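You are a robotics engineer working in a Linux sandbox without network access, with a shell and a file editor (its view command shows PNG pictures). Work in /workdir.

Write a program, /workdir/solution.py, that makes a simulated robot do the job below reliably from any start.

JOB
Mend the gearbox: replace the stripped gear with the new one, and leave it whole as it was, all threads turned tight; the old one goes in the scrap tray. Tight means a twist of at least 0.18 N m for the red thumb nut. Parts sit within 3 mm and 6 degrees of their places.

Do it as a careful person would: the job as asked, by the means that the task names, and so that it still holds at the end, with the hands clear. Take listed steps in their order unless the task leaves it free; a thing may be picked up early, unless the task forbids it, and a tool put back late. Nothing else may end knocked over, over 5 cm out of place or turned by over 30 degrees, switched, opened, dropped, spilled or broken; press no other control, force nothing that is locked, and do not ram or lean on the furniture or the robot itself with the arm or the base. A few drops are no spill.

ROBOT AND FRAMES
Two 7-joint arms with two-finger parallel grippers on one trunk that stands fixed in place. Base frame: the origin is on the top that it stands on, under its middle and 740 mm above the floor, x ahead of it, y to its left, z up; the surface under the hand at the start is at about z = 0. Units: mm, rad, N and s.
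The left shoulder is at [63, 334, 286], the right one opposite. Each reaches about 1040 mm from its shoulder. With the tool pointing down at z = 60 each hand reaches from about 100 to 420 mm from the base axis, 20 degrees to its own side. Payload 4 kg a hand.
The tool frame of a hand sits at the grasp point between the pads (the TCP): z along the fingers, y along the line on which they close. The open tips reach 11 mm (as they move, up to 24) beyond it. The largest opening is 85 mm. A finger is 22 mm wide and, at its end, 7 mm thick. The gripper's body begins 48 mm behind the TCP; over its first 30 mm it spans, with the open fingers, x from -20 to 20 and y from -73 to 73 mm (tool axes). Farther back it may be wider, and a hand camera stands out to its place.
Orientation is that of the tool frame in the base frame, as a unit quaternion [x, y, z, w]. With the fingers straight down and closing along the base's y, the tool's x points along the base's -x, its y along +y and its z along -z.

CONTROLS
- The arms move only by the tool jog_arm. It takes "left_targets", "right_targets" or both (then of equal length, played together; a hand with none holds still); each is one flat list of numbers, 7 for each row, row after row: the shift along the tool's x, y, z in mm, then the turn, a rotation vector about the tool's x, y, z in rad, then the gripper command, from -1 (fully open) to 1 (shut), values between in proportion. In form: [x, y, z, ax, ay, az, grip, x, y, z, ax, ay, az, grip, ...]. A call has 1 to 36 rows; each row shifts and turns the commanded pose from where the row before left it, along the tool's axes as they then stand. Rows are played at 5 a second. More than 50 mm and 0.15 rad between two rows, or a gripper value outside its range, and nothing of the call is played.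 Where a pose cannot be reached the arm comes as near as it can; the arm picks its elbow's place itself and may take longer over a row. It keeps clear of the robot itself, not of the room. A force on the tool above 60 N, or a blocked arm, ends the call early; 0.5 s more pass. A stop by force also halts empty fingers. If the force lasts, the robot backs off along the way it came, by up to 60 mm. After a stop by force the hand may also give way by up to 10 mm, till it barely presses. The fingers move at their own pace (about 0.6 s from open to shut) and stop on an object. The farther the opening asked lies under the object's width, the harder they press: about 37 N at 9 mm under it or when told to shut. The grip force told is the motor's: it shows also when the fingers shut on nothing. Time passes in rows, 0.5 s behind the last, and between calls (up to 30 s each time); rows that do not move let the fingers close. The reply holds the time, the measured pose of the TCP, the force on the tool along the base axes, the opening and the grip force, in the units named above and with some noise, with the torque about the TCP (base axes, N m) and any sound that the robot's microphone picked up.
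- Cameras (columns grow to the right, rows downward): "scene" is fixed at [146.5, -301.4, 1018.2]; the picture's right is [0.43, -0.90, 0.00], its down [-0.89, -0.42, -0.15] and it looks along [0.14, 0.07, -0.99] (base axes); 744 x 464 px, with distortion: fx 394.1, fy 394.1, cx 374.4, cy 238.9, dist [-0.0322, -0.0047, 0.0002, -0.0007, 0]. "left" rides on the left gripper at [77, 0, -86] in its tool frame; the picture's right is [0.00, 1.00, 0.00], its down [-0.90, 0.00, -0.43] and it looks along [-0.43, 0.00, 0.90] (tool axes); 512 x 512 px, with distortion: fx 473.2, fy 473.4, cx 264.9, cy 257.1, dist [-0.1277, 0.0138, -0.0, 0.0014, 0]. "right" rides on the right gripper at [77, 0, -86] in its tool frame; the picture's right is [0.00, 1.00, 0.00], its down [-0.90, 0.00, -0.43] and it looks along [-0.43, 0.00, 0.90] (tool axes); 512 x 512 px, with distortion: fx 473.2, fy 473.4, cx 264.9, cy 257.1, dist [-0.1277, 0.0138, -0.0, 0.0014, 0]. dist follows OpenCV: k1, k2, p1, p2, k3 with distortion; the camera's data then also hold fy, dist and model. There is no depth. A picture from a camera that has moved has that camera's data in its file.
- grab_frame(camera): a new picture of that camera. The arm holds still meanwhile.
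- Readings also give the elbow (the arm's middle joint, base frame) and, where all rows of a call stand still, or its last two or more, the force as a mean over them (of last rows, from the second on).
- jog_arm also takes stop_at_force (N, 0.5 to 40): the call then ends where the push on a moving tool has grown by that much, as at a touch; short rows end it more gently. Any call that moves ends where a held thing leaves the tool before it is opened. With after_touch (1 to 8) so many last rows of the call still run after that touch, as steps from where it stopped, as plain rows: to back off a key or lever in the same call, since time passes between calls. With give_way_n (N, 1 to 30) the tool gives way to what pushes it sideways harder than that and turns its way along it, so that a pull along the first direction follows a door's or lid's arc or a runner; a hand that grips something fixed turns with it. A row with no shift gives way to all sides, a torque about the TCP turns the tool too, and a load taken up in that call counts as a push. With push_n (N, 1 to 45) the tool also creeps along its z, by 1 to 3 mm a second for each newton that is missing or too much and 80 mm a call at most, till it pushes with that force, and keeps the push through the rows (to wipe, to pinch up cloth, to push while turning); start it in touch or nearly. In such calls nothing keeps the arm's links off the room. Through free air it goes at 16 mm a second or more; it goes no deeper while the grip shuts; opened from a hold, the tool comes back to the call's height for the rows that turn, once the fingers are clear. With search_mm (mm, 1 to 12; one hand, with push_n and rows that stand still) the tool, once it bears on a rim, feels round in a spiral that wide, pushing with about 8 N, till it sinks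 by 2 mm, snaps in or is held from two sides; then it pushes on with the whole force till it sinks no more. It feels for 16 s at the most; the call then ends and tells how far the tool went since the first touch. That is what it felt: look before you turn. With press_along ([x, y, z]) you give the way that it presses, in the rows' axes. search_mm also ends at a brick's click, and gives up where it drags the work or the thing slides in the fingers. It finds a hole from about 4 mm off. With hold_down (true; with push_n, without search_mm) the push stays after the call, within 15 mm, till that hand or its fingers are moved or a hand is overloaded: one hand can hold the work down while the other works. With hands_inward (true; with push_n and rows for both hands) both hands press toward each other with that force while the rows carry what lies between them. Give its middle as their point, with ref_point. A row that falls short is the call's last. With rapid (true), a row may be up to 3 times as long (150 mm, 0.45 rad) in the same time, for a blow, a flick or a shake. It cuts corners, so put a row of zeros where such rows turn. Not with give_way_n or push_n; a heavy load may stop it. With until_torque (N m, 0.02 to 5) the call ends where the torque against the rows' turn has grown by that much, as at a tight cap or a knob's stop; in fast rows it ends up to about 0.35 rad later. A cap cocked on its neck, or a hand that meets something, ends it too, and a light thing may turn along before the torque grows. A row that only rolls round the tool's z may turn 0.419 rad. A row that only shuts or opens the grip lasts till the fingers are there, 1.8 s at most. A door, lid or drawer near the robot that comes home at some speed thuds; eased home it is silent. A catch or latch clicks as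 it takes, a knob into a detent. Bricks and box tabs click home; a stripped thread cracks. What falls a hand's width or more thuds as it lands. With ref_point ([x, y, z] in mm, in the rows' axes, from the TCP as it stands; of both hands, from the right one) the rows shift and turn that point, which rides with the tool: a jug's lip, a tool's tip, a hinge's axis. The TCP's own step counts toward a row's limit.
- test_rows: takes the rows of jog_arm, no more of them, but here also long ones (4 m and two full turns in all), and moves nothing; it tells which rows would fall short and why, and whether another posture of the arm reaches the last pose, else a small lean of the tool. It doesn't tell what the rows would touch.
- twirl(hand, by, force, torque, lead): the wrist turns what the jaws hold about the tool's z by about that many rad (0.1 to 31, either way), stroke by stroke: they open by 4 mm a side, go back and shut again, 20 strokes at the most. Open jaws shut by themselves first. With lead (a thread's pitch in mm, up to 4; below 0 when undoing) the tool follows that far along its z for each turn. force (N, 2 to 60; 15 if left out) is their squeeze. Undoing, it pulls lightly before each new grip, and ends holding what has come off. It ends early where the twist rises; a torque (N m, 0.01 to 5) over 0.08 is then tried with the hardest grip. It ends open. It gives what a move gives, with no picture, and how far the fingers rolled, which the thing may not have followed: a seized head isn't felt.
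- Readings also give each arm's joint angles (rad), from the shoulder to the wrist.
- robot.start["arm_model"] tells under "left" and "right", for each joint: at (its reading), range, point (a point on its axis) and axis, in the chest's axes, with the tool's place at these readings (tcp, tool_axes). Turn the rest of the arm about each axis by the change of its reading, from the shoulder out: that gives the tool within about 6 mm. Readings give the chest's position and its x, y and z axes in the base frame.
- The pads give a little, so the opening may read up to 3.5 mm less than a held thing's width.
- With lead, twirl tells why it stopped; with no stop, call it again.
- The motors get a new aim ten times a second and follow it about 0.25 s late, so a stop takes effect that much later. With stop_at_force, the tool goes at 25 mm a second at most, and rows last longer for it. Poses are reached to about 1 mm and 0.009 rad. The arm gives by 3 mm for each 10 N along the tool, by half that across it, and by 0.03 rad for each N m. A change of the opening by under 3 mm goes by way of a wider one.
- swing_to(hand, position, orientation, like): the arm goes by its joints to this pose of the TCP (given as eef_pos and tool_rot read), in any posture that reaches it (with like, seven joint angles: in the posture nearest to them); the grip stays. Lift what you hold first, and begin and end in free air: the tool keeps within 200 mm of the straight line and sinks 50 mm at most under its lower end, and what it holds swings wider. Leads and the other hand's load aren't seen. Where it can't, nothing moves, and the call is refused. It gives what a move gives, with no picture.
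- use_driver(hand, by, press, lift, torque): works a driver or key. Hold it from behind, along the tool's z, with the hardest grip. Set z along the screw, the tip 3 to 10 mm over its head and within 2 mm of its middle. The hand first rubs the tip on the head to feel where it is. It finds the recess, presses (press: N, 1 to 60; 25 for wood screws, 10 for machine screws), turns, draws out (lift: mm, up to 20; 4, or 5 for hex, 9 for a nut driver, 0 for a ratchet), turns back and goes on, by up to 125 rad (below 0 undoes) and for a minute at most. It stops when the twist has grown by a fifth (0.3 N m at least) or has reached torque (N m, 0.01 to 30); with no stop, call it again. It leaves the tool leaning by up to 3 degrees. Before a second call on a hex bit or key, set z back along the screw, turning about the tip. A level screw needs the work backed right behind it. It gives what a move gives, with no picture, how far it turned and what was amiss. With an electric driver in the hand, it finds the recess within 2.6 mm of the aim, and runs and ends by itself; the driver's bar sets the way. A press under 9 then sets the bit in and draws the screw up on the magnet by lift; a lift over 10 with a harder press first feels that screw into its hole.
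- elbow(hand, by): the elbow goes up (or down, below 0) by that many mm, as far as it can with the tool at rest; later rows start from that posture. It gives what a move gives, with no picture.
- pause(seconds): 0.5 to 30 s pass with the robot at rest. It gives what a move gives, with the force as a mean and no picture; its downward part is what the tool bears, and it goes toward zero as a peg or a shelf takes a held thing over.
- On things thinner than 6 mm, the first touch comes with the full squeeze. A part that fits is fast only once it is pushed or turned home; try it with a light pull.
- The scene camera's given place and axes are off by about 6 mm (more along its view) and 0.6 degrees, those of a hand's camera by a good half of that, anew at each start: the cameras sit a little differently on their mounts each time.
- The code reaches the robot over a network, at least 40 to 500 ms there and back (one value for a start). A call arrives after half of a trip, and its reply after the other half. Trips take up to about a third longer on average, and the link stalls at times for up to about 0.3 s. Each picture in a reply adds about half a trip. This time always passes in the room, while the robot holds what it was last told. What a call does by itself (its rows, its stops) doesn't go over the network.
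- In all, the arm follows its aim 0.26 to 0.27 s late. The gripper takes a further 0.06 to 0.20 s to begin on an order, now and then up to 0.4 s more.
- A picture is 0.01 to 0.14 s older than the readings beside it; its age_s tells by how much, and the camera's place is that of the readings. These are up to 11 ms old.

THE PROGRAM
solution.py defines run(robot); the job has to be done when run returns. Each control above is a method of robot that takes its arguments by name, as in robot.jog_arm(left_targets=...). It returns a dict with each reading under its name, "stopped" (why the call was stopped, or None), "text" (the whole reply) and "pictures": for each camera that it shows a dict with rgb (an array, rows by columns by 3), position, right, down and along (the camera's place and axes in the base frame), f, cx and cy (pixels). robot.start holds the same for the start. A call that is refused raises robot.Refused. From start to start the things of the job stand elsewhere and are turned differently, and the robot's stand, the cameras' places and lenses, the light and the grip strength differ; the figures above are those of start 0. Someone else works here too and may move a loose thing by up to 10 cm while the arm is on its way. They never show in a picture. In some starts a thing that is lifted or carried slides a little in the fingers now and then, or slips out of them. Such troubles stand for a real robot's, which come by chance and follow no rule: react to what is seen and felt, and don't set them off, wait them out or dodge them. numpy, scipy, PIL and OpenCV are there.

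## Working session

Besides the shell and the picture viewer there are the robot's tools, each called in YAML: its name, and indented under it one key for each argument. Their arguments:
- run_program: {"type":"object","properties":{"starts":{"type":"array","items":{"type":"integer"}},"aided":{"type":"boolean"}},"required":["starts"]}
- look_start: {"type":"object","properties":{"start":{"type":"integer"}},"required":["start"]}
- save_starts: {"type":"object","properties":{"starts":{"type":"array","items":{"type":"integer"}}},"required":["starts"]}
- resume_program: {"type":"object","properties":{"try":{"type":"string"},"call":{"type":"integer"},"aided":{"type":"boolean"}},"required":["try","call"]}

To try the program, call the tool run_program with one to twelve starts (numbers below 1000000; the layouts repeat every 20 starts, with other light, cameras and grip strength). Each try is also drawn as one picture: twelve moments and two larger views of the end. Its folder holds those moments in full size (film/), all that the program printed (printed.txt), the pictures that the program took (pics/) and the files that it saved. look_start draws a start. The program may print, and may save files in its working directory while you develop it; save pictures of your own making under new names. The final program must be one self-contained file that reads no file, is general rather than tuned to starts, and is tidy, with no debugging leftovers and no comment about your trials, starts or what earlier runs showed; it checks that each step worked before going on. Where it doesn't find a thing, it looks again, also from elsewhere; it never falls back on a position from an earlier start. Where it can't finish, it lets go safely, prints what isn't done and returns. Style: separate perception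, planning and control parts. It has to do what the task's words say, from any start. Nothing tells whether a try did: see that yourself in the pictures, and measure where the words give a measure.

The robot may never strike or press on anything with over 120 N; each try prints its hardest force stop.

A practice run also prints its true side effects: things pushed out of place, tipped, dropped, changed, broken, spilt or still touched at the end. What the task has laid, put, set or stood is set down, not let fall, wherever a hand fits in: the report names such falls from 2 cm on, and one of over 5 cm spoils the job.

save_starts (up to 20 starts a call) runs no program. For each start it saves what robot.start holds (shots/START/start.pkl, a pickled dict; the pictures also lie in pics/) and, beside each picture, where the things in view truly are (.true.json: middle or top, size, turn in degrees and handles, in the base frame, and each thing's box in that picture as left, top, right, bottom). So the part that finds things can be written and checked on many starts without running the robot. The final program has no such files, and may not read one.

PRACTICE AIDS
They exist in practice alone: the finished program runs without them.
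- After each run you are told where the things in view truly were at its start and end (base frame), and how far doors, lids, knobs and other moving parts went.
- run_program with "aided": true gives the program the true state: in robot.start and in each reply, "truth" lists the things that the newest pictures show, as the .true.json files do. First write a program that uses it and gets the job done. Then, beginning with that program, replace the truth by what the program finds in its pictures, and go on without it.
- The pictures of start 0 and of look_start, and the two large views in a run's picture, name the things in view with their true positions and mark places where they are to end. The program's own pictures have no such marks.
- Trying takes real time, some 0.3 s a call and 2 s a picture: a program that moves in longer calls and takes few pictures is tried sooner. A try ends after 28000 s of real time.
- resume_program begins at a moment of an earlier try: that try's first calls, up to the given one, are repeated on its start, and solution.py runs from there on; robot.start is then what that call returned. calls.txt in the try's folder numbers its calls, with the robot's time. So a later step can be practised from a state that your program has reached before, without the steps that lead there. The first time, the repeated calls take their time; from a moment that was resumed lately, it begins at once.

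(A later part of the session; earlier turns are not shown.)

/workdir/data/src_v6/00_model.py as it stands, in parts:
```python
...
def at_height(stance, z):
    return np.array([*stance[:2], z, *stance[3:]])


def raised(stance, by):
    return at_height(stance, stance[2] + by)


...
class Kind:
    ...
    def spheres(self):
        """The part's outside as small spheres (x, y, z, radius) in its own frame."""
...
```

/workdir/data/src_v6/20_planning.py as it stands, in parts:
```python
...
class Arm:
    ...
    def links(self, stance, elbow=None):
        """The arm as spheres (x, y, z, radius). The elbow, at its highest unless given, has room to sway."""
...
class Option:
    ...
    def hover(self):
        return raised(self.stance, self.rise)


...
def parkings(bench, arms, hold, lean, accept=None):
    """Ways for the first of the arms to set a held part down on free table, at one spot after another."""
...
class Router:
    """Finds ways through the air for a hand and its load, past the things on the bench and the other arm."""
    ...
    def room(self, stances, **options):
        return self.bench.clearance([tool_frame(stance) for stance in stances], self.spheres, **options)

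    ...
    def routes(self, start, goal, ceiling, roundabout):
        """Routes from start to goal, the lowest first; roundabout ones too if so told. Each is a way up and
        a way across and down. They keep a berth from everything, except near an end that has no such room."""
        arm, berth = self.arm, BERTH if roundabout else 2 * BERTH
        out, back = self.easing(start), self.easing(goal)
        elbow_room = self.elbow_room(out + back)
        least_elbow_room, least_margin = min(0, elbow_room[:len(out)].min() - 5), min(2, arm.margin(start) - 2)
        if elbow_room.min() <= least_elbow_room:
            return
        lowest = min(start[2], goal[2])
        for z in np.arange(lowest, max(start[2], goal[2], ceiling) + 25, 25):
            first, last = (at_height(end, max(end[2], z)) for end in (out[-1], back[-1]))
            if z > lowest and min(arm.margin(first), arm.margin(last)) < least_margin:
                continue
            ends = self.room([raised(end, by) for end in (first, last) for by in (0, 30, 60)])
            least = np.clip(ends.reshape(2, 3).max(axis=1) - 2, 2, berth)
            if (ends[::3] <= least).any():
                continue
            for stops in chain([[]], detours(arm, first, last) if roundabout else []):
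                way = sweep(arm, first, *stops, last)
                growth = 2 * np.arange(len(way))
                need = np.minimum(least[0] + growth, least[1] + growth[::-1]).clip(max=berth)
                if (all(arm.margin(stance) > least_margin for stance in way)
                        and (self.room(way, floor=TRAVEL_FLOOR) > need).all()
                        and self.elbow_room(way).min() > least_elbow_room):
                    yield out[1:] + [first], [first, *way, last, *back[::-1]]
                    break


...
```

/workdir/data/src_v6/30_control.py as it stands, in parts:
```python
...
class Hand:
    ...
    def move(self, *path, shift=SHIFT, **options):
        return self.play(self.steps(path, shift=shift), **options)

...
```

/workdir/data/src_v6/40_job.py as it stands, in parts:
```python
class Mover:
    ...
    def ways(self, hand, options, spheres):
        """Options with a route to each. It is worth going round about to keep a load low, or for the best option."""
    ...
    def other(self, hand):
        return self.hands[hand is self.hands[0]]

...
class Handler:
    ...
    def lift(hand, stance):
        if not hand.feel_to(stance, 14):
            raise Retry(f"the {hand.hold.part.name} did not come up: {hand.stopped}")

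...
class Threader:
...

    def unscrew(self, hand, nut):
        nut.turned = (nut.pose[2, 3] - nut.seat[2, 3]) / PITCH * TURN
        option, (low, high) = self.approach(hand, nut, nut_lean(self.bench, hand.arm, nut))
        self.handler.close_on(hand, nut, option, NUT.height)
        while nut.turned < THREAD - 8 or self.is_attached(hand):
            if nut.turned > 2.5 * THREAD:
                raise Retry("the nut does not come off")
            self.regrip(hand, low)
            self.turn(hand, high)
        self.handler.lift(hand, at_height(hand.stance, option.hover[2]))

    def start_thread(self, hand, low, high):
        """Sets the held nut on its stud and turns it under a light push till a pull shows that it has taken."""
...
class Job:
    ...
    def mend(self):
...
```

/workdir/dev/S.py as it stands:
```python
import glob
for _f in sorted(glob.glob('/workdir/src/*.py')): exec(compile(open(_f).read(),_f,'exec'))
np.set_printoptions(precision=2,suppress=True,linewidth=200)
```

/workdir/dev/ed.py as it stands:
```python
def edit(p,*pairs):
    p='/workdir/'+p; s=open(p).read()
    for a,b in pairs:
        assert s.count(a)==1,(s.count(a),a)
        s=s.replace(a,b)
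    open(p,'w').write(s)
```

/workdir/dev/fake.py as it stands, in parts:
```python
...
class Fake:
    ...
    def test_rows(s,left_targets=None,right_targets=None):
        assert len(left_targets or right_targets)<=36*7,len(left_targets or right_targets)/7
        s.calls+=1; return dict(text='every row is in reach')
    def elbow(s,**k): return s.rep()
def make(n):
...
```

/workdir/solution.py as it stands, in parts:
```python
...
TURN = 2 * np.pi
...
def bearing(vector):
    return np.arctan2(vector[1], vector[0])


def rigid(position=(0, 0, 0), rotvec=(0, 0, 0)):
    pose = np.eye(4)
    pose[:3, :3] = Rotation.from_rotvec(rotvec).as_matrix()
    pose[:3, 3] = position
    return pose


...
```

```bash
cd /workdir; cat dev/keep.sh; python3 - <<'E'
import cv2,numpy as np,itertools,glob
L=[l.split() for l in open('runs/034_start113/calls.txt')]
out=[]
for k,g in itertools.groupby(L,key=lambda l:l[3]):
    g=list(g); out.append((g[0][0],g[0][1],k,len(g)))
idx=[i for i,o in enumerate(out) if o[2]=='test_rows' and o[3]>8]
show=sorted({j for i in idx for j in range(i-3,i+4)})
for j in show: print(*out[j],end=' | ')
print()
ims=[]
for s in range(112,124):
    im=cv2.imread(f'runs/034_start{s}/film.png')[600:,:640].copy(); cv2.putText(im,str(s),(5,25),0,.9,(255,255,255),2); ims.append(cv2.resize(im,(512,320),interpolation=cv2.INTER_AREA))
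cv2.imwrite('/tmp/a.png',np.vstack([np.hstack(ims[i:i+3]) for i in range(0,12,3)]))
E
ls runs/034_start113/pics | wc -l; ls runs/034_start113/film | head -20; cat dev/plain.py
```

```text
#!/bin/bash
# keep pictures of the runs with the given prefix
for d in /workdir/runs/$1_*; do n=$(basename $d); mkdir -p /workdir/data/$n; cp -n $d/pics/* /workdir/data/$n/ 2>/dev/null; done
228 313.5 pause 1 | 229 315.1 jog_arm 34 | 263 415.4 elbow 1 | 264 415.7 test_rows 195 | 459 462.4 jog_arm 1 | 460 462.7 test_rows 195 | 655 507.7 jog_arm 1 | 656 508.0 test_rows 194 | 850 554.3 jog_arm 1 | 851 554.7 test_rows 194 | 1045 599.7 jog_arm 1 | 1046 601.0 elbow 1 | 1047 601.2 test_rows 1 | 
222
00_0s.png
01_40s.png
02_106s.png
03_175s.png
04_280s.png
05_439s.png
06_669s.png
07_834s.png
08_1028s.png
09_1267s.png
10_1739s.png
11_1986s.png
import S; from S import *
import glob,json,os,pickle
_st=pickle.load(open(sorted(glob.glob('/workdir/shots/*/start.pkl'))[0],'rb'))
ON={k:np.linalg.inv(rigid(_st[k+'_eef_pos'],Rotation.from_quat(_st[k+'_tool_rot']).as_rotvec()))@camera_pose(_st['pictures'][k]) for k in ('left','right')}
class Run:
    def __init__(s,name):
        s.dir=f'/workdir/data/{name}'; s.cams={'scene':Camera(),**{k:Camera(ON[k]) for k in ON}}
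        s.files={int(os.path.basename(f).split('_')[0]):f for f in glob.glob(s.dir+'/*.json') if not os.path.basename(f).startswith('000')}
        s.ids=sorted(s.files); s.box=None
    def side(s,i): return s.files[i][:-5].split('_')[-1]
    def pos(s,i): return np.array(json.load(open(s.files[i]))['position'])
    def view(s,i,opening=85):
        j=json.load(open(s.files[i])); j['rgb']=cv2.imread(s.files[i][:-4]+'png')[...,::-1].copy(); k=s.side(i)
        return View(j,s.cams[k],None if k=='scene' else camera_pose(j)@np.linalg.inv(ON[k]),opening)
    def calibrate(s):
        vs=[s.view(i) for i in s.ids[:38]]; box=find_gearbox(vs[:13]); main=vs[14].camera if vs[14].tool is not None else vs[15].camera
        close=[]
        for v in vs[14:]:
            if v.camera is not main and close: break
            if v.camera is main: close.append(v)
        s.box=calibrate(main,close,box,False); other=[c for k,c in s.cams.items() if k!='scene' and c is not main][0]
        calibrate(other,[v for v in vs if v.camera is other],s.box,True); return s
```

View /tmp/a.png

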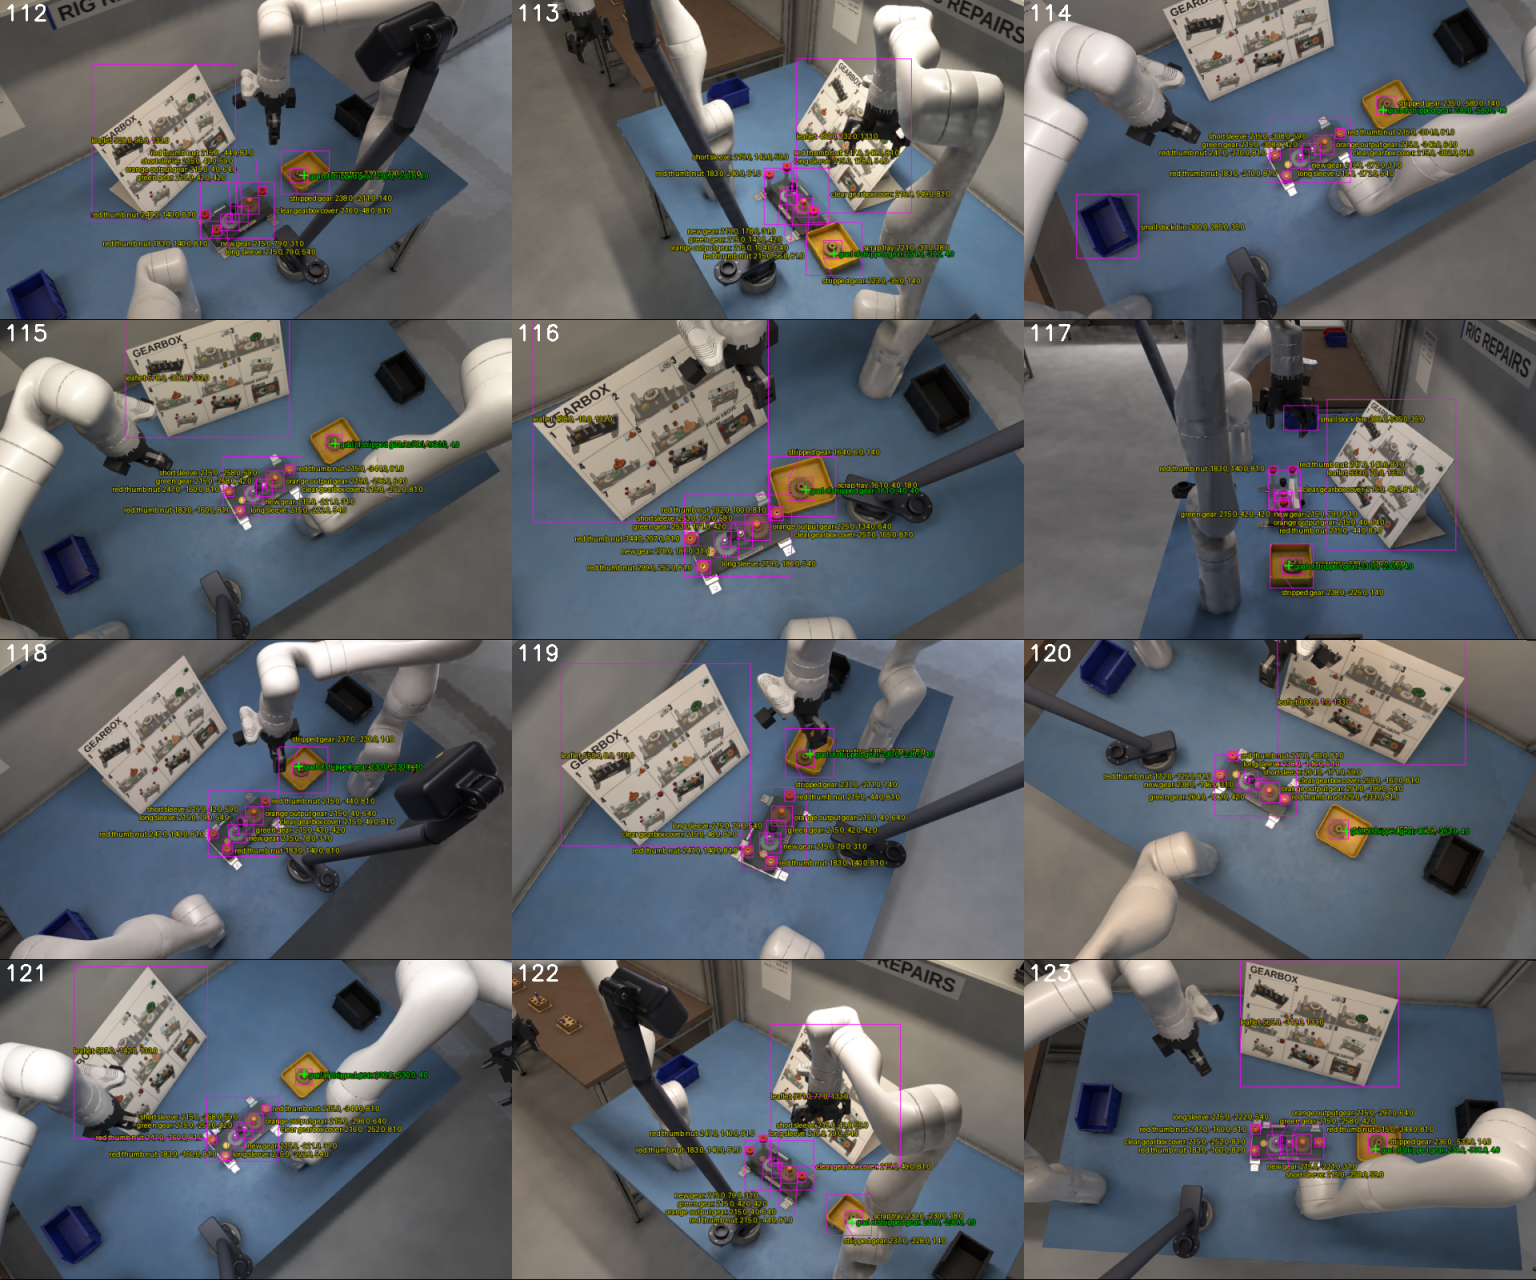

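```bash
cd /workdir; bash dev/keep.sh 034; for s in runs/034_start*; do cp $s/printed.txt $s/calls.txt data/$(basename $s)/; done; python3 - <<'E'
import pickle,glob,pprint
import numpy as np
print(sorted(glob.glob('shots/*')))
E
cat > dev/stuck_exp.py <<'E'

np.set_printoptions(precision=2,suppress=True,linewidth=200)
def run(robot):
    s=robot.start; print(list(s)); print(s['text'][:900])
    rep=s
    def pose(): return rigid(rep['right_eef_pos'],Rotation.from_quat(rep['right_tool_rot']).as_rotvec())
    def test():
        P=pose(); print('at',P[:3,3],'heading',bearing(P[:2,1])+TURN/4,'elbow',rep['right_elbow'],rep['right_joint angles'])
        for d in ((0,0,0),(0,0,30),(40,0,0),(0,-40,0),(100,-300,30)):
            rows=[0,0,0,0,0,0,1]+[*(np.array(d)@P[:3,:3]).round(1).tolist(),0,0,0,1]
            print('  ',d,robot.test_rows(right_targets=rows)['text'].split('\n')[0][:190])
    test()
    for by in (300,300,-20):
        try: rep=robot.elbow(hand='right',by=by); print('elbow',by,rep['text'].split('\n')[0][:100],[l for l in rep['text'].split('\n') if not l.startswith(('left_','right_','chest','t:'))])
        except robot.Refused as e: print('refused',e)
        test()
E
cat src/*.py dev/stuck_exp.py > solution.py
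```

```text
['shots/0', 'shots/1', 'shots/10', 'shots/11', 'shots/12', 'shots/13', 'shots/14', 'shots/15', 'shots/16', 'shots/17', 'shots/18', 'shots/19', 'shots/2', 'shots/3', 'shots/4', 'shots/5', 'shots/6', 'shots/7', 'shots/8', 'shots/9']
```

resume_program:
  try: "034_start113"
  call: 263
  aided: true

```text
start 113: the program ran to its end; ended at 422 s after 23 calls; force stops 0; side effects: gearbox nut1 is still touched; picture: runs/035_start113/film.png
truly, at the start (base frame, mm): new gear middle [163.0, 407.0, 10.0], turned 110.0 degrees; green gear middle [215.0, 142.0, 42.0], turned -90.0 degrees; orange output gear middle [215.0, 104.0, 64.0], turned -90.0 degrees; long sleeve middle [215.0, 179.0, 54.0], turned -90.0 degrees; short sleeve middle [215.0, 142.0, 59.0], turned -90.0 degrees; clear gearbox cover middle [215.0, 148.0, 82.0], turned -90.0 degrees; red thumb nut middle [183.0, 240.0, 81.0], turned -90.0 degrees; red thumb nut middle [247.0, 240.0, 81.0], turned -90.0 degrees; red thumb nut middle [215.0, 56.0, 81.0], turned -90.0 degrees; stripped gear middle [217.0, 179.0, 31.0], turned -90.0 degrees; scrap tray top [221.0, -37.0, 4.0], turned 82.0 degrees; leaflet middle [492.0, 232.0, 133.0], turned -99.0 degrees; scrap tray middle [221.0, -37.0, 18.0], turned 82.0 degrees; small stock bin middle [300.0, 735.0, 35.0], turned -90.0 degrees
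truly, at the end (base frame, mm): new gear middle [163.0, 407.0, 10.0], turned 110.0 degrees; green gear middle [215.0, 142.0, 42.0], turned -90.0 degrees; orange output gear middle [215.0, 104.0, 64.0], turned -90.0 degrees; long sleeve middle [215.0, 179.0, 54.0], turned -90.0 degrees; short sleeve middle [215.0, 142.0, 59.0], turned -90.0 degrees; clear gearbox cover middle [215.0, 148.0, 82.0], turned -90.0 degrees; red thumb nut middle [182.0, 241.0, 114.0], turned 174.0 degrees; red thumb nut middle [247.0, 240.0, 81.0], turned -90.0 degrees; red thumb nut middle [215.0, 56.0, 81.0], turned -90.0 degrees; stripped gear middle [217.0, 179.0, 31.0], turned -90.0 degrees; scrap tray top [221.0, -37.0, 4.0], turned 82.0 degrees; leaflet middle [492.0, 232.0, 133.0], turned -99.0 degrees; scrap tray middle [221.0, -37.0, 18.0], turned 82.0 degrees
 [-0.4, -0.3, 0.1]
right_moment: [0.03, 0.02, -0.05]
right_gripper_width: 25.3
right_finger_force: 40.1
right_joint angles: [1.189, 0.829, -0.349, 1.213, 0.283, 1.148, 0.607]
right_elbow: [179.6, -46.4, 572.7]
right hand out of reach, approached as far as the arm can: row 1
chest position: [0.1, -0.1, 285.6]
chest axes: [[1.0, 0.0, 0.0], [0.0, 1.0, 0.0], [0.0, 0.0, 1.0]]
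at [181.4 241.1 134.5] heading 2.156149383238557 elbow [179.6, -46.4, 572.7] [1.189, 0.829, -0.349, 1.213, 0.283, 1.148, 0.607]
   (0, 0, 0) every row is in reach
   (0, 0, 30) right hand would fall short: row 2 (row 2: the arm would meet the other arm; short by 30.0 mm and 0.0 rad; no clear posture reaches the last pose from here; it does with the tool turned by [
   (40, 0, 0) every row is in reach
   (0, -40, 0) every row is in reach
   (100, -300, 30) every row is in reach
elbow 300 t: 417.2 ['right hand out of reach, approached as far as the arm can: row 1']
at [181.7 241.3 134.4] heading 2.156149383238557 elbow [153.6, -41.6, 578.2] [1.276, 0.806, -0.166, 1.216, 0.136, 1.129, 0.705]
   (0, 0, 0) every row is in reach
   (0, 0, 30) right hand would fall short: row 2 (row 2: the arm would meet the other arm; short by 30.0 mm and 0.0 rad; no clear posture reaches the last pose from here; it does with the tool turned by [
   (40, 0, 0) every row is in reach
   (0, -40, 0) every row is in reach
   (100, -300, 30) every row is in reach
elbow 300 t: 418.7 ['right hand out of reach, approached as far as the arm can: row 1']
at [181.7 241.3 134.2] heading 2.156149383238557 elbow [153.6, -41.6, 578.2] [1.276, 0.806, -0.168, 1.216, 0.136, 1.129, 0.705]
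   (0, 0, 0) every row is in reach
   (0, 0, 30) right hand would fall short: row 2 (row 2: the arm would meet the other arm; short by 30.0 mm and 0.0 rad; no clear posture reaches the last pose from here; it does with the tool turned by [
   (40, 0, 0) every row is in reach
   (0, -40, 0) every row is in reach
   (100, -300, 30) every row is in reach
elbow -20 t: 420.9 []
at [181.7 241.4 134.4] heading 2.156149383238557 elbow [208.7, -49.1, 562.7] [1.108, 0.862, -0.525, 1.208, 0.426, 1.178, 0.515]
   (0, 0, 0) every row is in reach
   (0, 0, 30) right hand would fall short: row 2 (row 2: the arm would meet the other arm; short by 30.0 mm and 0.0 rad; no clear posture reaches the last pose from here; it does with the tool turned by [
   (40, 0, 0) every row is in reach
   (0, -40, 0) every row is in reach
   (100, -300, 30) every row is in reach
```

```bash
cd /workdir; cp data/solution_v6.py solution.py; cat $(ls -d runs/035*)/printed.txt | cut -c1-260
```

```text
['stopped', 'text', 't', 'left_eef_pos', 'left_tool_rot', 'left_ft_force', 'left_moment', 'left_gripper_width', 'left_finger_force', 'left_joint angles', 'left_elbow', 'right_eef_pos', 'right_tool_rot', 'right_ft_force', 'right_moment', 'right_gripper_width', 
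t: 415.4
left_eef_pos: [-132.8, 747.1, 339.7]
left_tool_rot: [0.538, 0.843, 0.0, -0.002]
left_ft_force: [0.1, -0.7, 0.5]
left_moment: [0.03, 0.01, -0.02]
left_gripper_width: 85.2
left_finger_force: 0.0
left_joint angles: [-1.747, 0.36, 0.391, 1.33, -0.134, 1.475, 0.122]
left_elbow: [28.6, 478.3, 676.0]
right_eef_pos: [181.4, 241.1, 134.5]
right_tool_rot: [0.473, 0.881, 0.001, 0.001]
right_ft_force: [-0.4, -0.3, 0.1]
right_moment: [0.03, 0.02, -0.05]
right_gripper_width: 25.3
right_finger_force: 40.1
right_joint angles: [1.189, 0.829, -0.349, 1.213, 0.283, 1.148, 0.607]
right_elbow: [179.6, -46.4, 572.7]
right hand out of reach, approached as far as the arm can: row 1
chest position: [0.1, -0.1, 285.6]
chest axes: [[1.0, 0.0, 0.0], [0.0, 1.0, 0.0], [0.0, 0.0, 1.0]]
at [181.4 241.1 134.5] heading 2.156149383238557 elbow [179.6, -46.4, 572.7] [1.189, 0.829, -0.349, 1.213, 0.283, 1.148, 0.607]
   (0, 0, 0) every row is in reach
   (0, 0, 30) right hand would fall short: row 2 (row 2: the arm would meet the other arm; short by 30.0 mm and 0.0 rad; no clear posture reaches the last pose from here; it does with the tool turned by [
   (40, 0, 0) every row is in reach
   (0, -40, 0) every row is in reach
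   (100, -300, 30) every row is in reach
elbow 300 t: 417.2 ['right hand out of reach, approached as far as the arm can: row 1']
at [181.7 241.3 134.4] heading 2.156149383238557 elbow [153.6, -41.6, 578.2] [1.276, 0.806, -0.166, 1.216, 0.136, 1.129, 0.705]
   (0, 0, 0) every row is in reach
   (0, 0, 30) right hand would fall short: row 2 (row 2: the arm would meet the other arm; short by 30.0 mm and 0.0 rad; no clear posture reaches the last pose from here; it does with the tool turned by [
   (40, 0, 0) every row is in reach
   (0, -40, 0) every row is in reach
   (100, -300, 30) every row is in reach
elbow 300 t: 418.7 ['right hand out of reach, approached as far as the arm can: row 1']
at [181.7 241.3 134.2] heading 2.156149383238557 elbow [153.6, -41.6, 578.2] [1.276, 0.806, -0.168, 1.216, 0.136, 1.129, 0.705]
   (0, 0, 0) every row is in reach
   (0, 0, 30) right hand would fall short: row 2 (row 2: the arm would meet the other arm; short by 30.0 mm and 0.0 rad; no clear posture reaches the last pose from here; it does with the tool turned by [
   (40, 0, 0) every row is in reach
   (0, -40, 0) every row is in reach
   (100, -300, 30) every row is in reach
elbow -20 t: 420.9 []
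at [181.7 241.4 134.4] heading 2.156149383238557 elbow [208.7, -49.1, 562.7] [1.108, 0.862, -0.525, 1.208, 0.426, 1.178, 0.515]
   (0, 0, 0) every row is in reach
   (0, 0, 30) right hand would fall short: row 2 (row 2: the arm would meet the other arm; short by 30.0 mm and 0.0 rad; no clear posture reaches the last pose from here; it does with the tool turned by [
   (40, 0, 0) every row is in reach
   (0, -40, 0) every row is in reach
   (100, -300, 30) every row is in reach
```

```bash
cd /workdir; python3 - <<'E'
import itertools,glob
for d in sorted(glob.glob('runs/034_start*')):
    L=[l.split() for l in open(d+'/calls.txt')]
    out=[];n=0
    for k,g in itertools.groupby(L,key=lambda l:l[3]):
        g=list(g); n+=len(g)*(k=='grab_frame')
        if k=='test_rows' and len(g)>4: out.append((g[0][0],g[0][1],len(g),'pic',n))
    print(d[-3:],out)
E
cd dev; cat > u8.py <<'E'
from fake import *
F,J,d=make(13); B=J.bench; A=J.handler; pk=A.park
def park(h,lean,*a):
    print('after unscrew',h.stance)
    for st in ([181.4,241.1,134.5,2.156,0],[180.4,242,134.5,2.2,0]):
        h.stance=np.array(st); o=J.mover.other(h); R=Router(B,h.arm,h.spheres(),o.arm.links(o.stance,o.elbow)); print('room',R.room([h.stance,raised(h.stance,30),raised(h.stance,60)]))
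        for op,(up,ac) in islice(J.mover.ways(h,parkings(B,[h.arm],h.hold,lean),h.spheres()),3): print('way',op.stance,ac[0],ac[1],R.room(ac[:6]))
    raise SystemExit
A.park=park; J.mend()
E
python3 u8.py
python3 - <<'E'
from ed import edit
edit('src/20_planning.py',("np.clip(ends.reshape(2, 3).max(axis=1) - 2, 2, berth)","np.clip(ends.reshape(2, 3).max(axis=1) - 2, (-2, 2), berth)"))
edit('src/40_job.py',('''    def unscrew(self, hand, nut):
''','''    def unscrew(self, hand, nut):
        """Undoes a nut, lifts it off, and turns back to the middle of the span, where the hand has most room."""
'''),('''        self.handler.lift(hand, at_height(hand.stance, option.hover[2]))
''','''        self.handler.lift(hand, at_height(hand.stance, option.hover[2]))
        hand.move(option.hover)
'''))
E
python3 u8.py
```

```text
112 []
113 [('196', '272.7', 8, 'pic', 40), ('264', '415.7', 195, 'pic', 41), ('460', '462.7', 195, 'pic', 41), ('656', '508.0', 194, 'pic', 41), ('851', '554.7', 194, 'pic', 41)]
114 [('1942', '2989.2', 6, 'pic', 260)]
115 []
116 []
117 []
118 []
119 []
120 []
121 []
122 []
123 []
after unscrew [183.05 239.95 137.23   2.16   0.  ]
room [1.93 1.93 1.93]
way [ 343.99 -112.01   29.54    0.65    0.  ] [181.4  241.1  299.54   2.16   0.  ] [209.81 214.82 299.54   2.03   0.  ] [40. 40. 40. 40. 40. 40.]
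way [ 343.99 -112.01   29.54    0.65    0.  ] [181.4  241.1  324.54   2.16   0.  ] [209.81 214.82 324.54   2.03   0.  ] [40. 40. 40. 40. 40. 40.]
way [ 343.99 -112.01   29.54    0.65    0.  ] [181.4  241.1  274.54   2.16   0.  ] [209.81 214.82 274.54   2.03   0.  ] [19.62 40.   40.   40.   40.   40.  ]
room [-1.57 -1.57 -1.57]
way [ 343.99 -112.01   29.54    0.65    0.  ] [180.4  242.   299.54   2.2    0.  ] [208.98 215.69 299.54   2.07   0.  ] [40. 40. 40. 40. 40. 40.]
way [ 343.99 -112.01   29.54    0.65    0.  ] [180.4  242.   324.54   2.2    0.  ] [208.98 215.69 324.54   2.07   0.  ] [40. 40. 40. 40. 40. 40.]
way [ 343.99 -112.01   29.54    0.65    0.  ] [180.4  242.   274.54   2.2    0.  ] [208.98 215.69 274.54   2.07   0.  ] [17.76 40.   40.   40.   40.   40.  ]
after unscrew [183.05 239.95 137.23   0.66   0.  ]
room [1.93 1.93 1.93]
way [ 343.99 -112.01   29.54    0.65    0.  ] [181.4  241.1  134.5    2.16   0.  ] [204.77 214.38 134.5    2.05   0.  ] [ 1.93 27.16 14.32 14.51 28.02 33.98]
way [ 343.99 -112.01   29.54    0.65    0.  ] [181.4  241.1  134.5    2.16   0.  ] [204.77 214.38 134.5    2.05   0.  ] [ 1.93 27.16 14.32 14.51 28.02 33.98]
way [ 343.99 -112.01   29.54    0.15    0.  ] [181.4  241.1  134.5    2.16   0.  ] [200.1  210.51 134.5    2.03   0.  ] [ 1.93 31.25  9.44  9.53 25.16 24.47]
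room [-1.57 -1.57 -1.57]
way [ 343.99 -112.01   29.54    0.65    0.  ] [180.4 242.  134.5   2.2   0. ] [203.91 215.2  134.5    2.09   0.  ] [-1.57 27.52 14.56 14.5  27.61 33.89]
way [ 343.99 -112.01   29.54    0.65    0.  ] [180.4 242.  134.5   2.2   0. ] [203.91 215.2  134.5    2.09   0.  ] [-1.57 27.52 14.56 14.5  27.61 33.89]
way [ 343.99 -112.01   29.54    0.15    0.  ] [180.4 242.  134.5   2.2   0. ] [199.23 211.34 134.5    2.07   0.  ] [-1.57 31.59  9.61  9.36 25.04 24.38]
```

```bash
cd /workdir; ls; ls src data | head -80; cat src/*.py > /tmp/v7.py; diff /tmp/v7.py solution.py; cmp solution.py data/solution_v6.py && echo same; awk 'length>120' /tmp/v7.py | wc -l; wc -l /tmp/v7.py
```

```text
data
dev
pics
runs
shots
solution.py
src
start0
data:
008_start17
008_start18
008_start19
008_start2
008_start8
030_start100
030_start101
030_start102
030_start103
030_start104
030_start105
030_start106
030_start107
030_start108
030_start109
030_start110
030_start111
034_start112
034_start113
034_start114
034_start115
034_start116
034_start117
034_start118
034_start119
034_start120
034_start121
034_start122
034_start123
drops
r023
r024
r025
r026
r027
r029
r031
r033
runs
solution_v4.py
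solution_v6.py
src_v1
src_v2
src_v3
src_v4
src_v5
src_v6
survey
tray.pkl

src:
00_model.py
10_views.py
11_fit.py
12_survey.py
13_search.py
20_planning.py
30_control.py
40_job.py
1285c1285
<             least = np.clip(ends.reshape(2, 3).max(axis=1) - 2, (-2, 2), berth)
---
>             least = np.clip(ends.reshape(2, 3).max(axis=1) - 2, 2, berth)
2041d2040
<         """Undoes a nut, lifts it off, and turns back to the middle of the span, where the hand has most room."""
2051d2049
<         hand.move(option.hover)
same
0
2236 /tmp/v7.py
```

```bash
cd /workdir/dev; time timeout 560 python3 fake.py /tmp/o.png 0 13 2>&1 | tail -30
```

```text
0 left sim 991 calls 535 cpu 18 |thu l ^137>ta |thu l ^137>ta |thu l ^137>ta |cov l ^137>ta |lon l ^127>ta |sho l ^120>ta |ora l ^143>ta |gre l ^128>ta |str l ^130>tr/0.24 |new l ^130>se/-0.24 |gre l ^128>se |ora l ^143>se |lon l ^127>se |sho l ^120>se |cov l ^137>se |thu l ^137>se |thu l ^137>se |thu l ^137>se
13 right sim 1071 calls 560 cpu 24 |thu r ^137>ta |thu r ^137>ta |thu r ^137>ta |cov r ^137>ta |lon r ^127>ta |sho r ^120>ta |ora r ^143>ta |gre r ^128>ta |str r ^128>tr |new r ^131>se/0.35 |gre r ^128>se |ora r ^143>se |lon r ^127>se |sho r ^120>se |cov r ^137>se |thu r ^137>se |thu r ^137>se |thu r ^137>se
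real	0m54.998s
user	0m53.841s
sys	0m1.029s
```

```bash
cd /workdir; sed -n 1262,1310p /tmp/v7.py; echo ......; sed -n 2010,2110p /tmp/v7.py
```

```text
        return (np.minimum(apart, self.bench.to_furniture(links[..., :3])) - links[..., 3]).min(axis=1)

    def easing(self, stance):
        """The stance, and those that take a steep lean out of the hand on the spot as far as it has room."""
        way = [stance] + between(stance, [*stance[:4], np.clip(stance[4], min(LEANS), max(LEANS))], 1, 0.13)
        free = (self.room(way[1:]) > 2) & [self.arm.margin(step) > 2 for step in way[1:]] & (abs(stance[4]) > 0.4)
        return way[:1 + np.cumprod(free).sum()]

    def routes(self, start, goal, ceiling, roundabout):
        """Routes from start to goal, the lowest first; roundabout ones too if so told. Each is a way up and
        a way across and down. They keep a berth from everything, except near an end that has no such room."""
        arm, berth = self.arm, BERTH if roundabout else 2 * BERTH
        out, back = self.easing(start), self.easing(goal)
        elbow_room = self.elbow_room(out + back)
        least_elbow_room, least_margin = min(0, elbow_room[:len(out)].min() - 5), min(2, arm.margin(start) - 2)
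        if elbow_room.min() <= least_elbow_room:
            return
        lowest = min(start[2], goal[2])
        for z in np.arange(lowest, max(start[2], goal[2], ceiling) + 25, 25):
            first, last = (at_height(end, max(end[2], z)) for end in (out[-1], back[-1]))
            if z > lowest and min(arm.margin(first), arm.margin(last)) < least_margin:
                continue
            ends = self.room([raised(end, by) for end in (first, last) for by in (0, 30, 60)])
            least = np.clip(ends.reshape(2, 3).max(axis=1) - 2, (-2, 2), berth)
            if (ends[::3] <= least).any():
                continue
            for stops in chain([[]], detours(arm, first, last) if roundabout else []):
                way = sweep(arm, first, *stops, last)
                growth = 2 * np.arange(len(way))
                need = np.minimum(least[0] + growth, least[1] + growth[::-1]).clip(max=berth)
                if (all(arm.margin(stance) > least_margin for stance in way)
                        and (self.room(way, floor=TRAVEL_FLOOR) > need).all()
                        and self.elbow_room(way).min() > least_elbow_room):
                    yield out[1:] + [first], [first, *way, last, *back[::-1]]
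                    break


def detours(arm, first, last):
    """Lists of stops on the way from one stance to another."""
    ends = np.array([arm.as_polar(first), arm.as_polar(last)])
    ends[:, 2] = ends[:, 2].max()
    middle = ends.mean(axis=0)
    for radius in sorted(range(260, 700, 60), key=lambda radius: abs(radius - middle[1])):
        yield [arm.polar(middle[0], radius, *middle[2:])]
        yield [arm.polar(end[0], radius, *end[2:]) for end in ends]
    for azimuth, radius in product((middle[0], *ends[:, 0]), (450, 340, 560)):
        yield [arm.polar(azimuth, radius, *end[2:]) for end in ends]
    for aside, azimuth in product((0.3, -0.3, 0.6, -0.6), ends[:, 0]):
        yield [arm.polar(azimuth + aside, *end[1:]) for end in ends]
......
                    break
            ends.append(middle + (end - middle) * (1 if share == 1 else 0.9 * share))
        if ends[1] - ends[0] < 0.5:
            raise Retry("the hand has no room to turn the nut")
        return option, ends

    @staticmethod
    def regrip(hand, heading):
        nut, lean, gap = hand.hold.part, hand.hold.lean, NUT.grip_width + JAW_PLAY
        back = [nut_stance(nut, step, lean, nut.turned) for step in arc(hand.stance[3], heading, lean)]
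        if not hand.play([(hand.stance, gap)] + hand.steps(back, gap) + [(back[-1], 0)]):
            raise Retry(f"the fingers did not get hold of the nut: {hand.stopped}")

    @staticmethod
    def turn(hand, end, **options):
        """Turns the held nut along its thread to this heading."""
        nut, lean, start = hand.hold.part, hand.hold.lean, hand.stance[3]
        path = [nut_stance(nut, heading, lean, nut.turned + heading - start) for heading in arc(start, end, lean)]
        hand.move(*path, **options)
        nut.turned += hand.stance[3] - start

    @staticmethod
    def is_attached(hand):
        """Tries the held nut with a light pull."""
        start = hand.stance
        attached = not hand.feel_to(raised(start, 7), 4, step=1.0)
        if attached:
            hand.move(start)
        return attached

    def unscrew(self, hand, nut):
        """Undoes a nut, lifts it off, and turns back to the middle of the span, where the hand has most room."""
        nut.turned = (nut.pose[2, 3] - nut.seat[2, 3]) / PITCH * TURN
        option, (low, high) = self.approach(hand, nut, nut_lean(self.bench, hand.arm, nut))
        self.handler.close_on(hand, nut, option, NUT.height)
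        while nut.turned < THREAD - 8 or self.is_attached(hand):
            if nut.turned > 2.5 * THREAD:
                raise Retry("the nut does not come off")
            self.regrip(hand, low)
            self.turn(hand, high)
        self.handler.lift(hand, at_height(hand.stance, option.hover[2]))
        hand.move(option.hover)

    def start_thread(self, hand, low, high):
        """Sets the held nut on its stud and turns it under a light push till a pull shows that it has taken."""
        hold = hand.hold

        def carrying(heading, height):
            return stance_with(hold.pose[:3, 3], (*hold.part.seat[:2, 3], height), heading, hold.lean)

        hand.align(carrying(high, STUD_TOP + 8))
        if hand.feel_to(carrying(high, STUD_TOP - 6), 3, step=0.7):
            raise Retry("the nut did not meet its stud")
        height = hand.load_pose[2, 3] - 1.5
        for _ in range(int(2.5 * TURN / (high - low)) + 1):
            headings = np.linspace(high, low, int((high - low) / 0.135) + 2)
            hand.move(carrying(high, height))
            hand.move(*[carrying(heading, height - (high - heading) / TURN * PITCH) for heading in headings[1:]],
                      until_torque=0.15)
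            hold.part.turned = THREAD - (high - hand.stance[3])
            hand.move(raised(hand.stance, 1.5))
            if self.is_attached(hand):
                return
            hand.move(*[carrying(heading, STUD_TOP + 5) for heading in headings[::-1]])
        raise Retry("the nut did not take the thread")

    def tighten(self, hand, low, high):
        """Turns on in small steps till the twist is high enough. Gives the most that was felt."""
        start, most = min((low + high) / 2 + 0.5, high), 0.0
        self.regrip(hand, start)
        for heading in np.arange(start, max(start - 1.0, low), -0.05)[1:]:
            self.turn(hand, heading)
            most = max(most, hand.twist(hand.hold.part.seat[:3, 3]))
            if most >= self.TIGHT:
                break
        return most

    def screw_on(self, hand):
        nut, lean = hand.hold.part, hand.hold.lean
        nut.turned = 0.0
        option, (low, high) = self.approach(hand, nut, lean)
        hand.move(*[raised(nut_stance(nut, heading, lean), option.rise) for heading in arc(hand.stance[3], high, lean)])
        self.handler.check_hold(hand)
        self.start_thread(hand, low, high)
        twists = [0.0]
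        while twists[-1] < self.TIGHT and sum(twist >= self.ENOUGH for twist in twists) < 2:
            if nut.turned < -THREAD:
                raise Retry("the nut does not get tight")
            if twists[-1] < 0.1:
                self.regrip(hand, high)
                self.turn(hand, low, until_torque=0.12)
            if hand.stopped or twists[-1] >= 0.1 or nut.turned < -TURN:
                twists.append(self.tighten(hand, low, high))
        if nut.turned > 1.5 * TURN:
            raise Retry("the nut got tight before it reached the cover")
        self.handler.let_go(hand, "seat", option.hover[2])


class Job:
    """The order of the work, and what to do next for a part after whatever has happened to it."""
```

```bash
cd /workdir; cat src/*.py > solution.py; cp solution.py data/solution_v7.py; cp -r src data/src_v7; python3 -c "import ast;ast.parse(open('solution.py').read());print('ok')"; python3 -m pyflakes solution.py 2>&1 | head; ls runs | tail -15; cat dev/keep.sh; df -h /workdir | tail -1
```

```text
ok
python3.13: No module named pyflakes
033_start93
033_start97
034_start112
034_start113
034_start114
034_start115
034_start116
034_start117
034_start118
034_start119
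034_start120
034_start121
034_start122
034_start123
035_start113
#!/bin/bash
# keep pictures of the runs with the given prefix
for d in /workdir/runs/$1_*; do n=$(basename $d); mkdir -p /workdir/data/$n; cp -n $d/pics/* /workdir/data/$n/ 2>/dev/null; done
/dev/vda        252G  5.4G   76G   7% /
```

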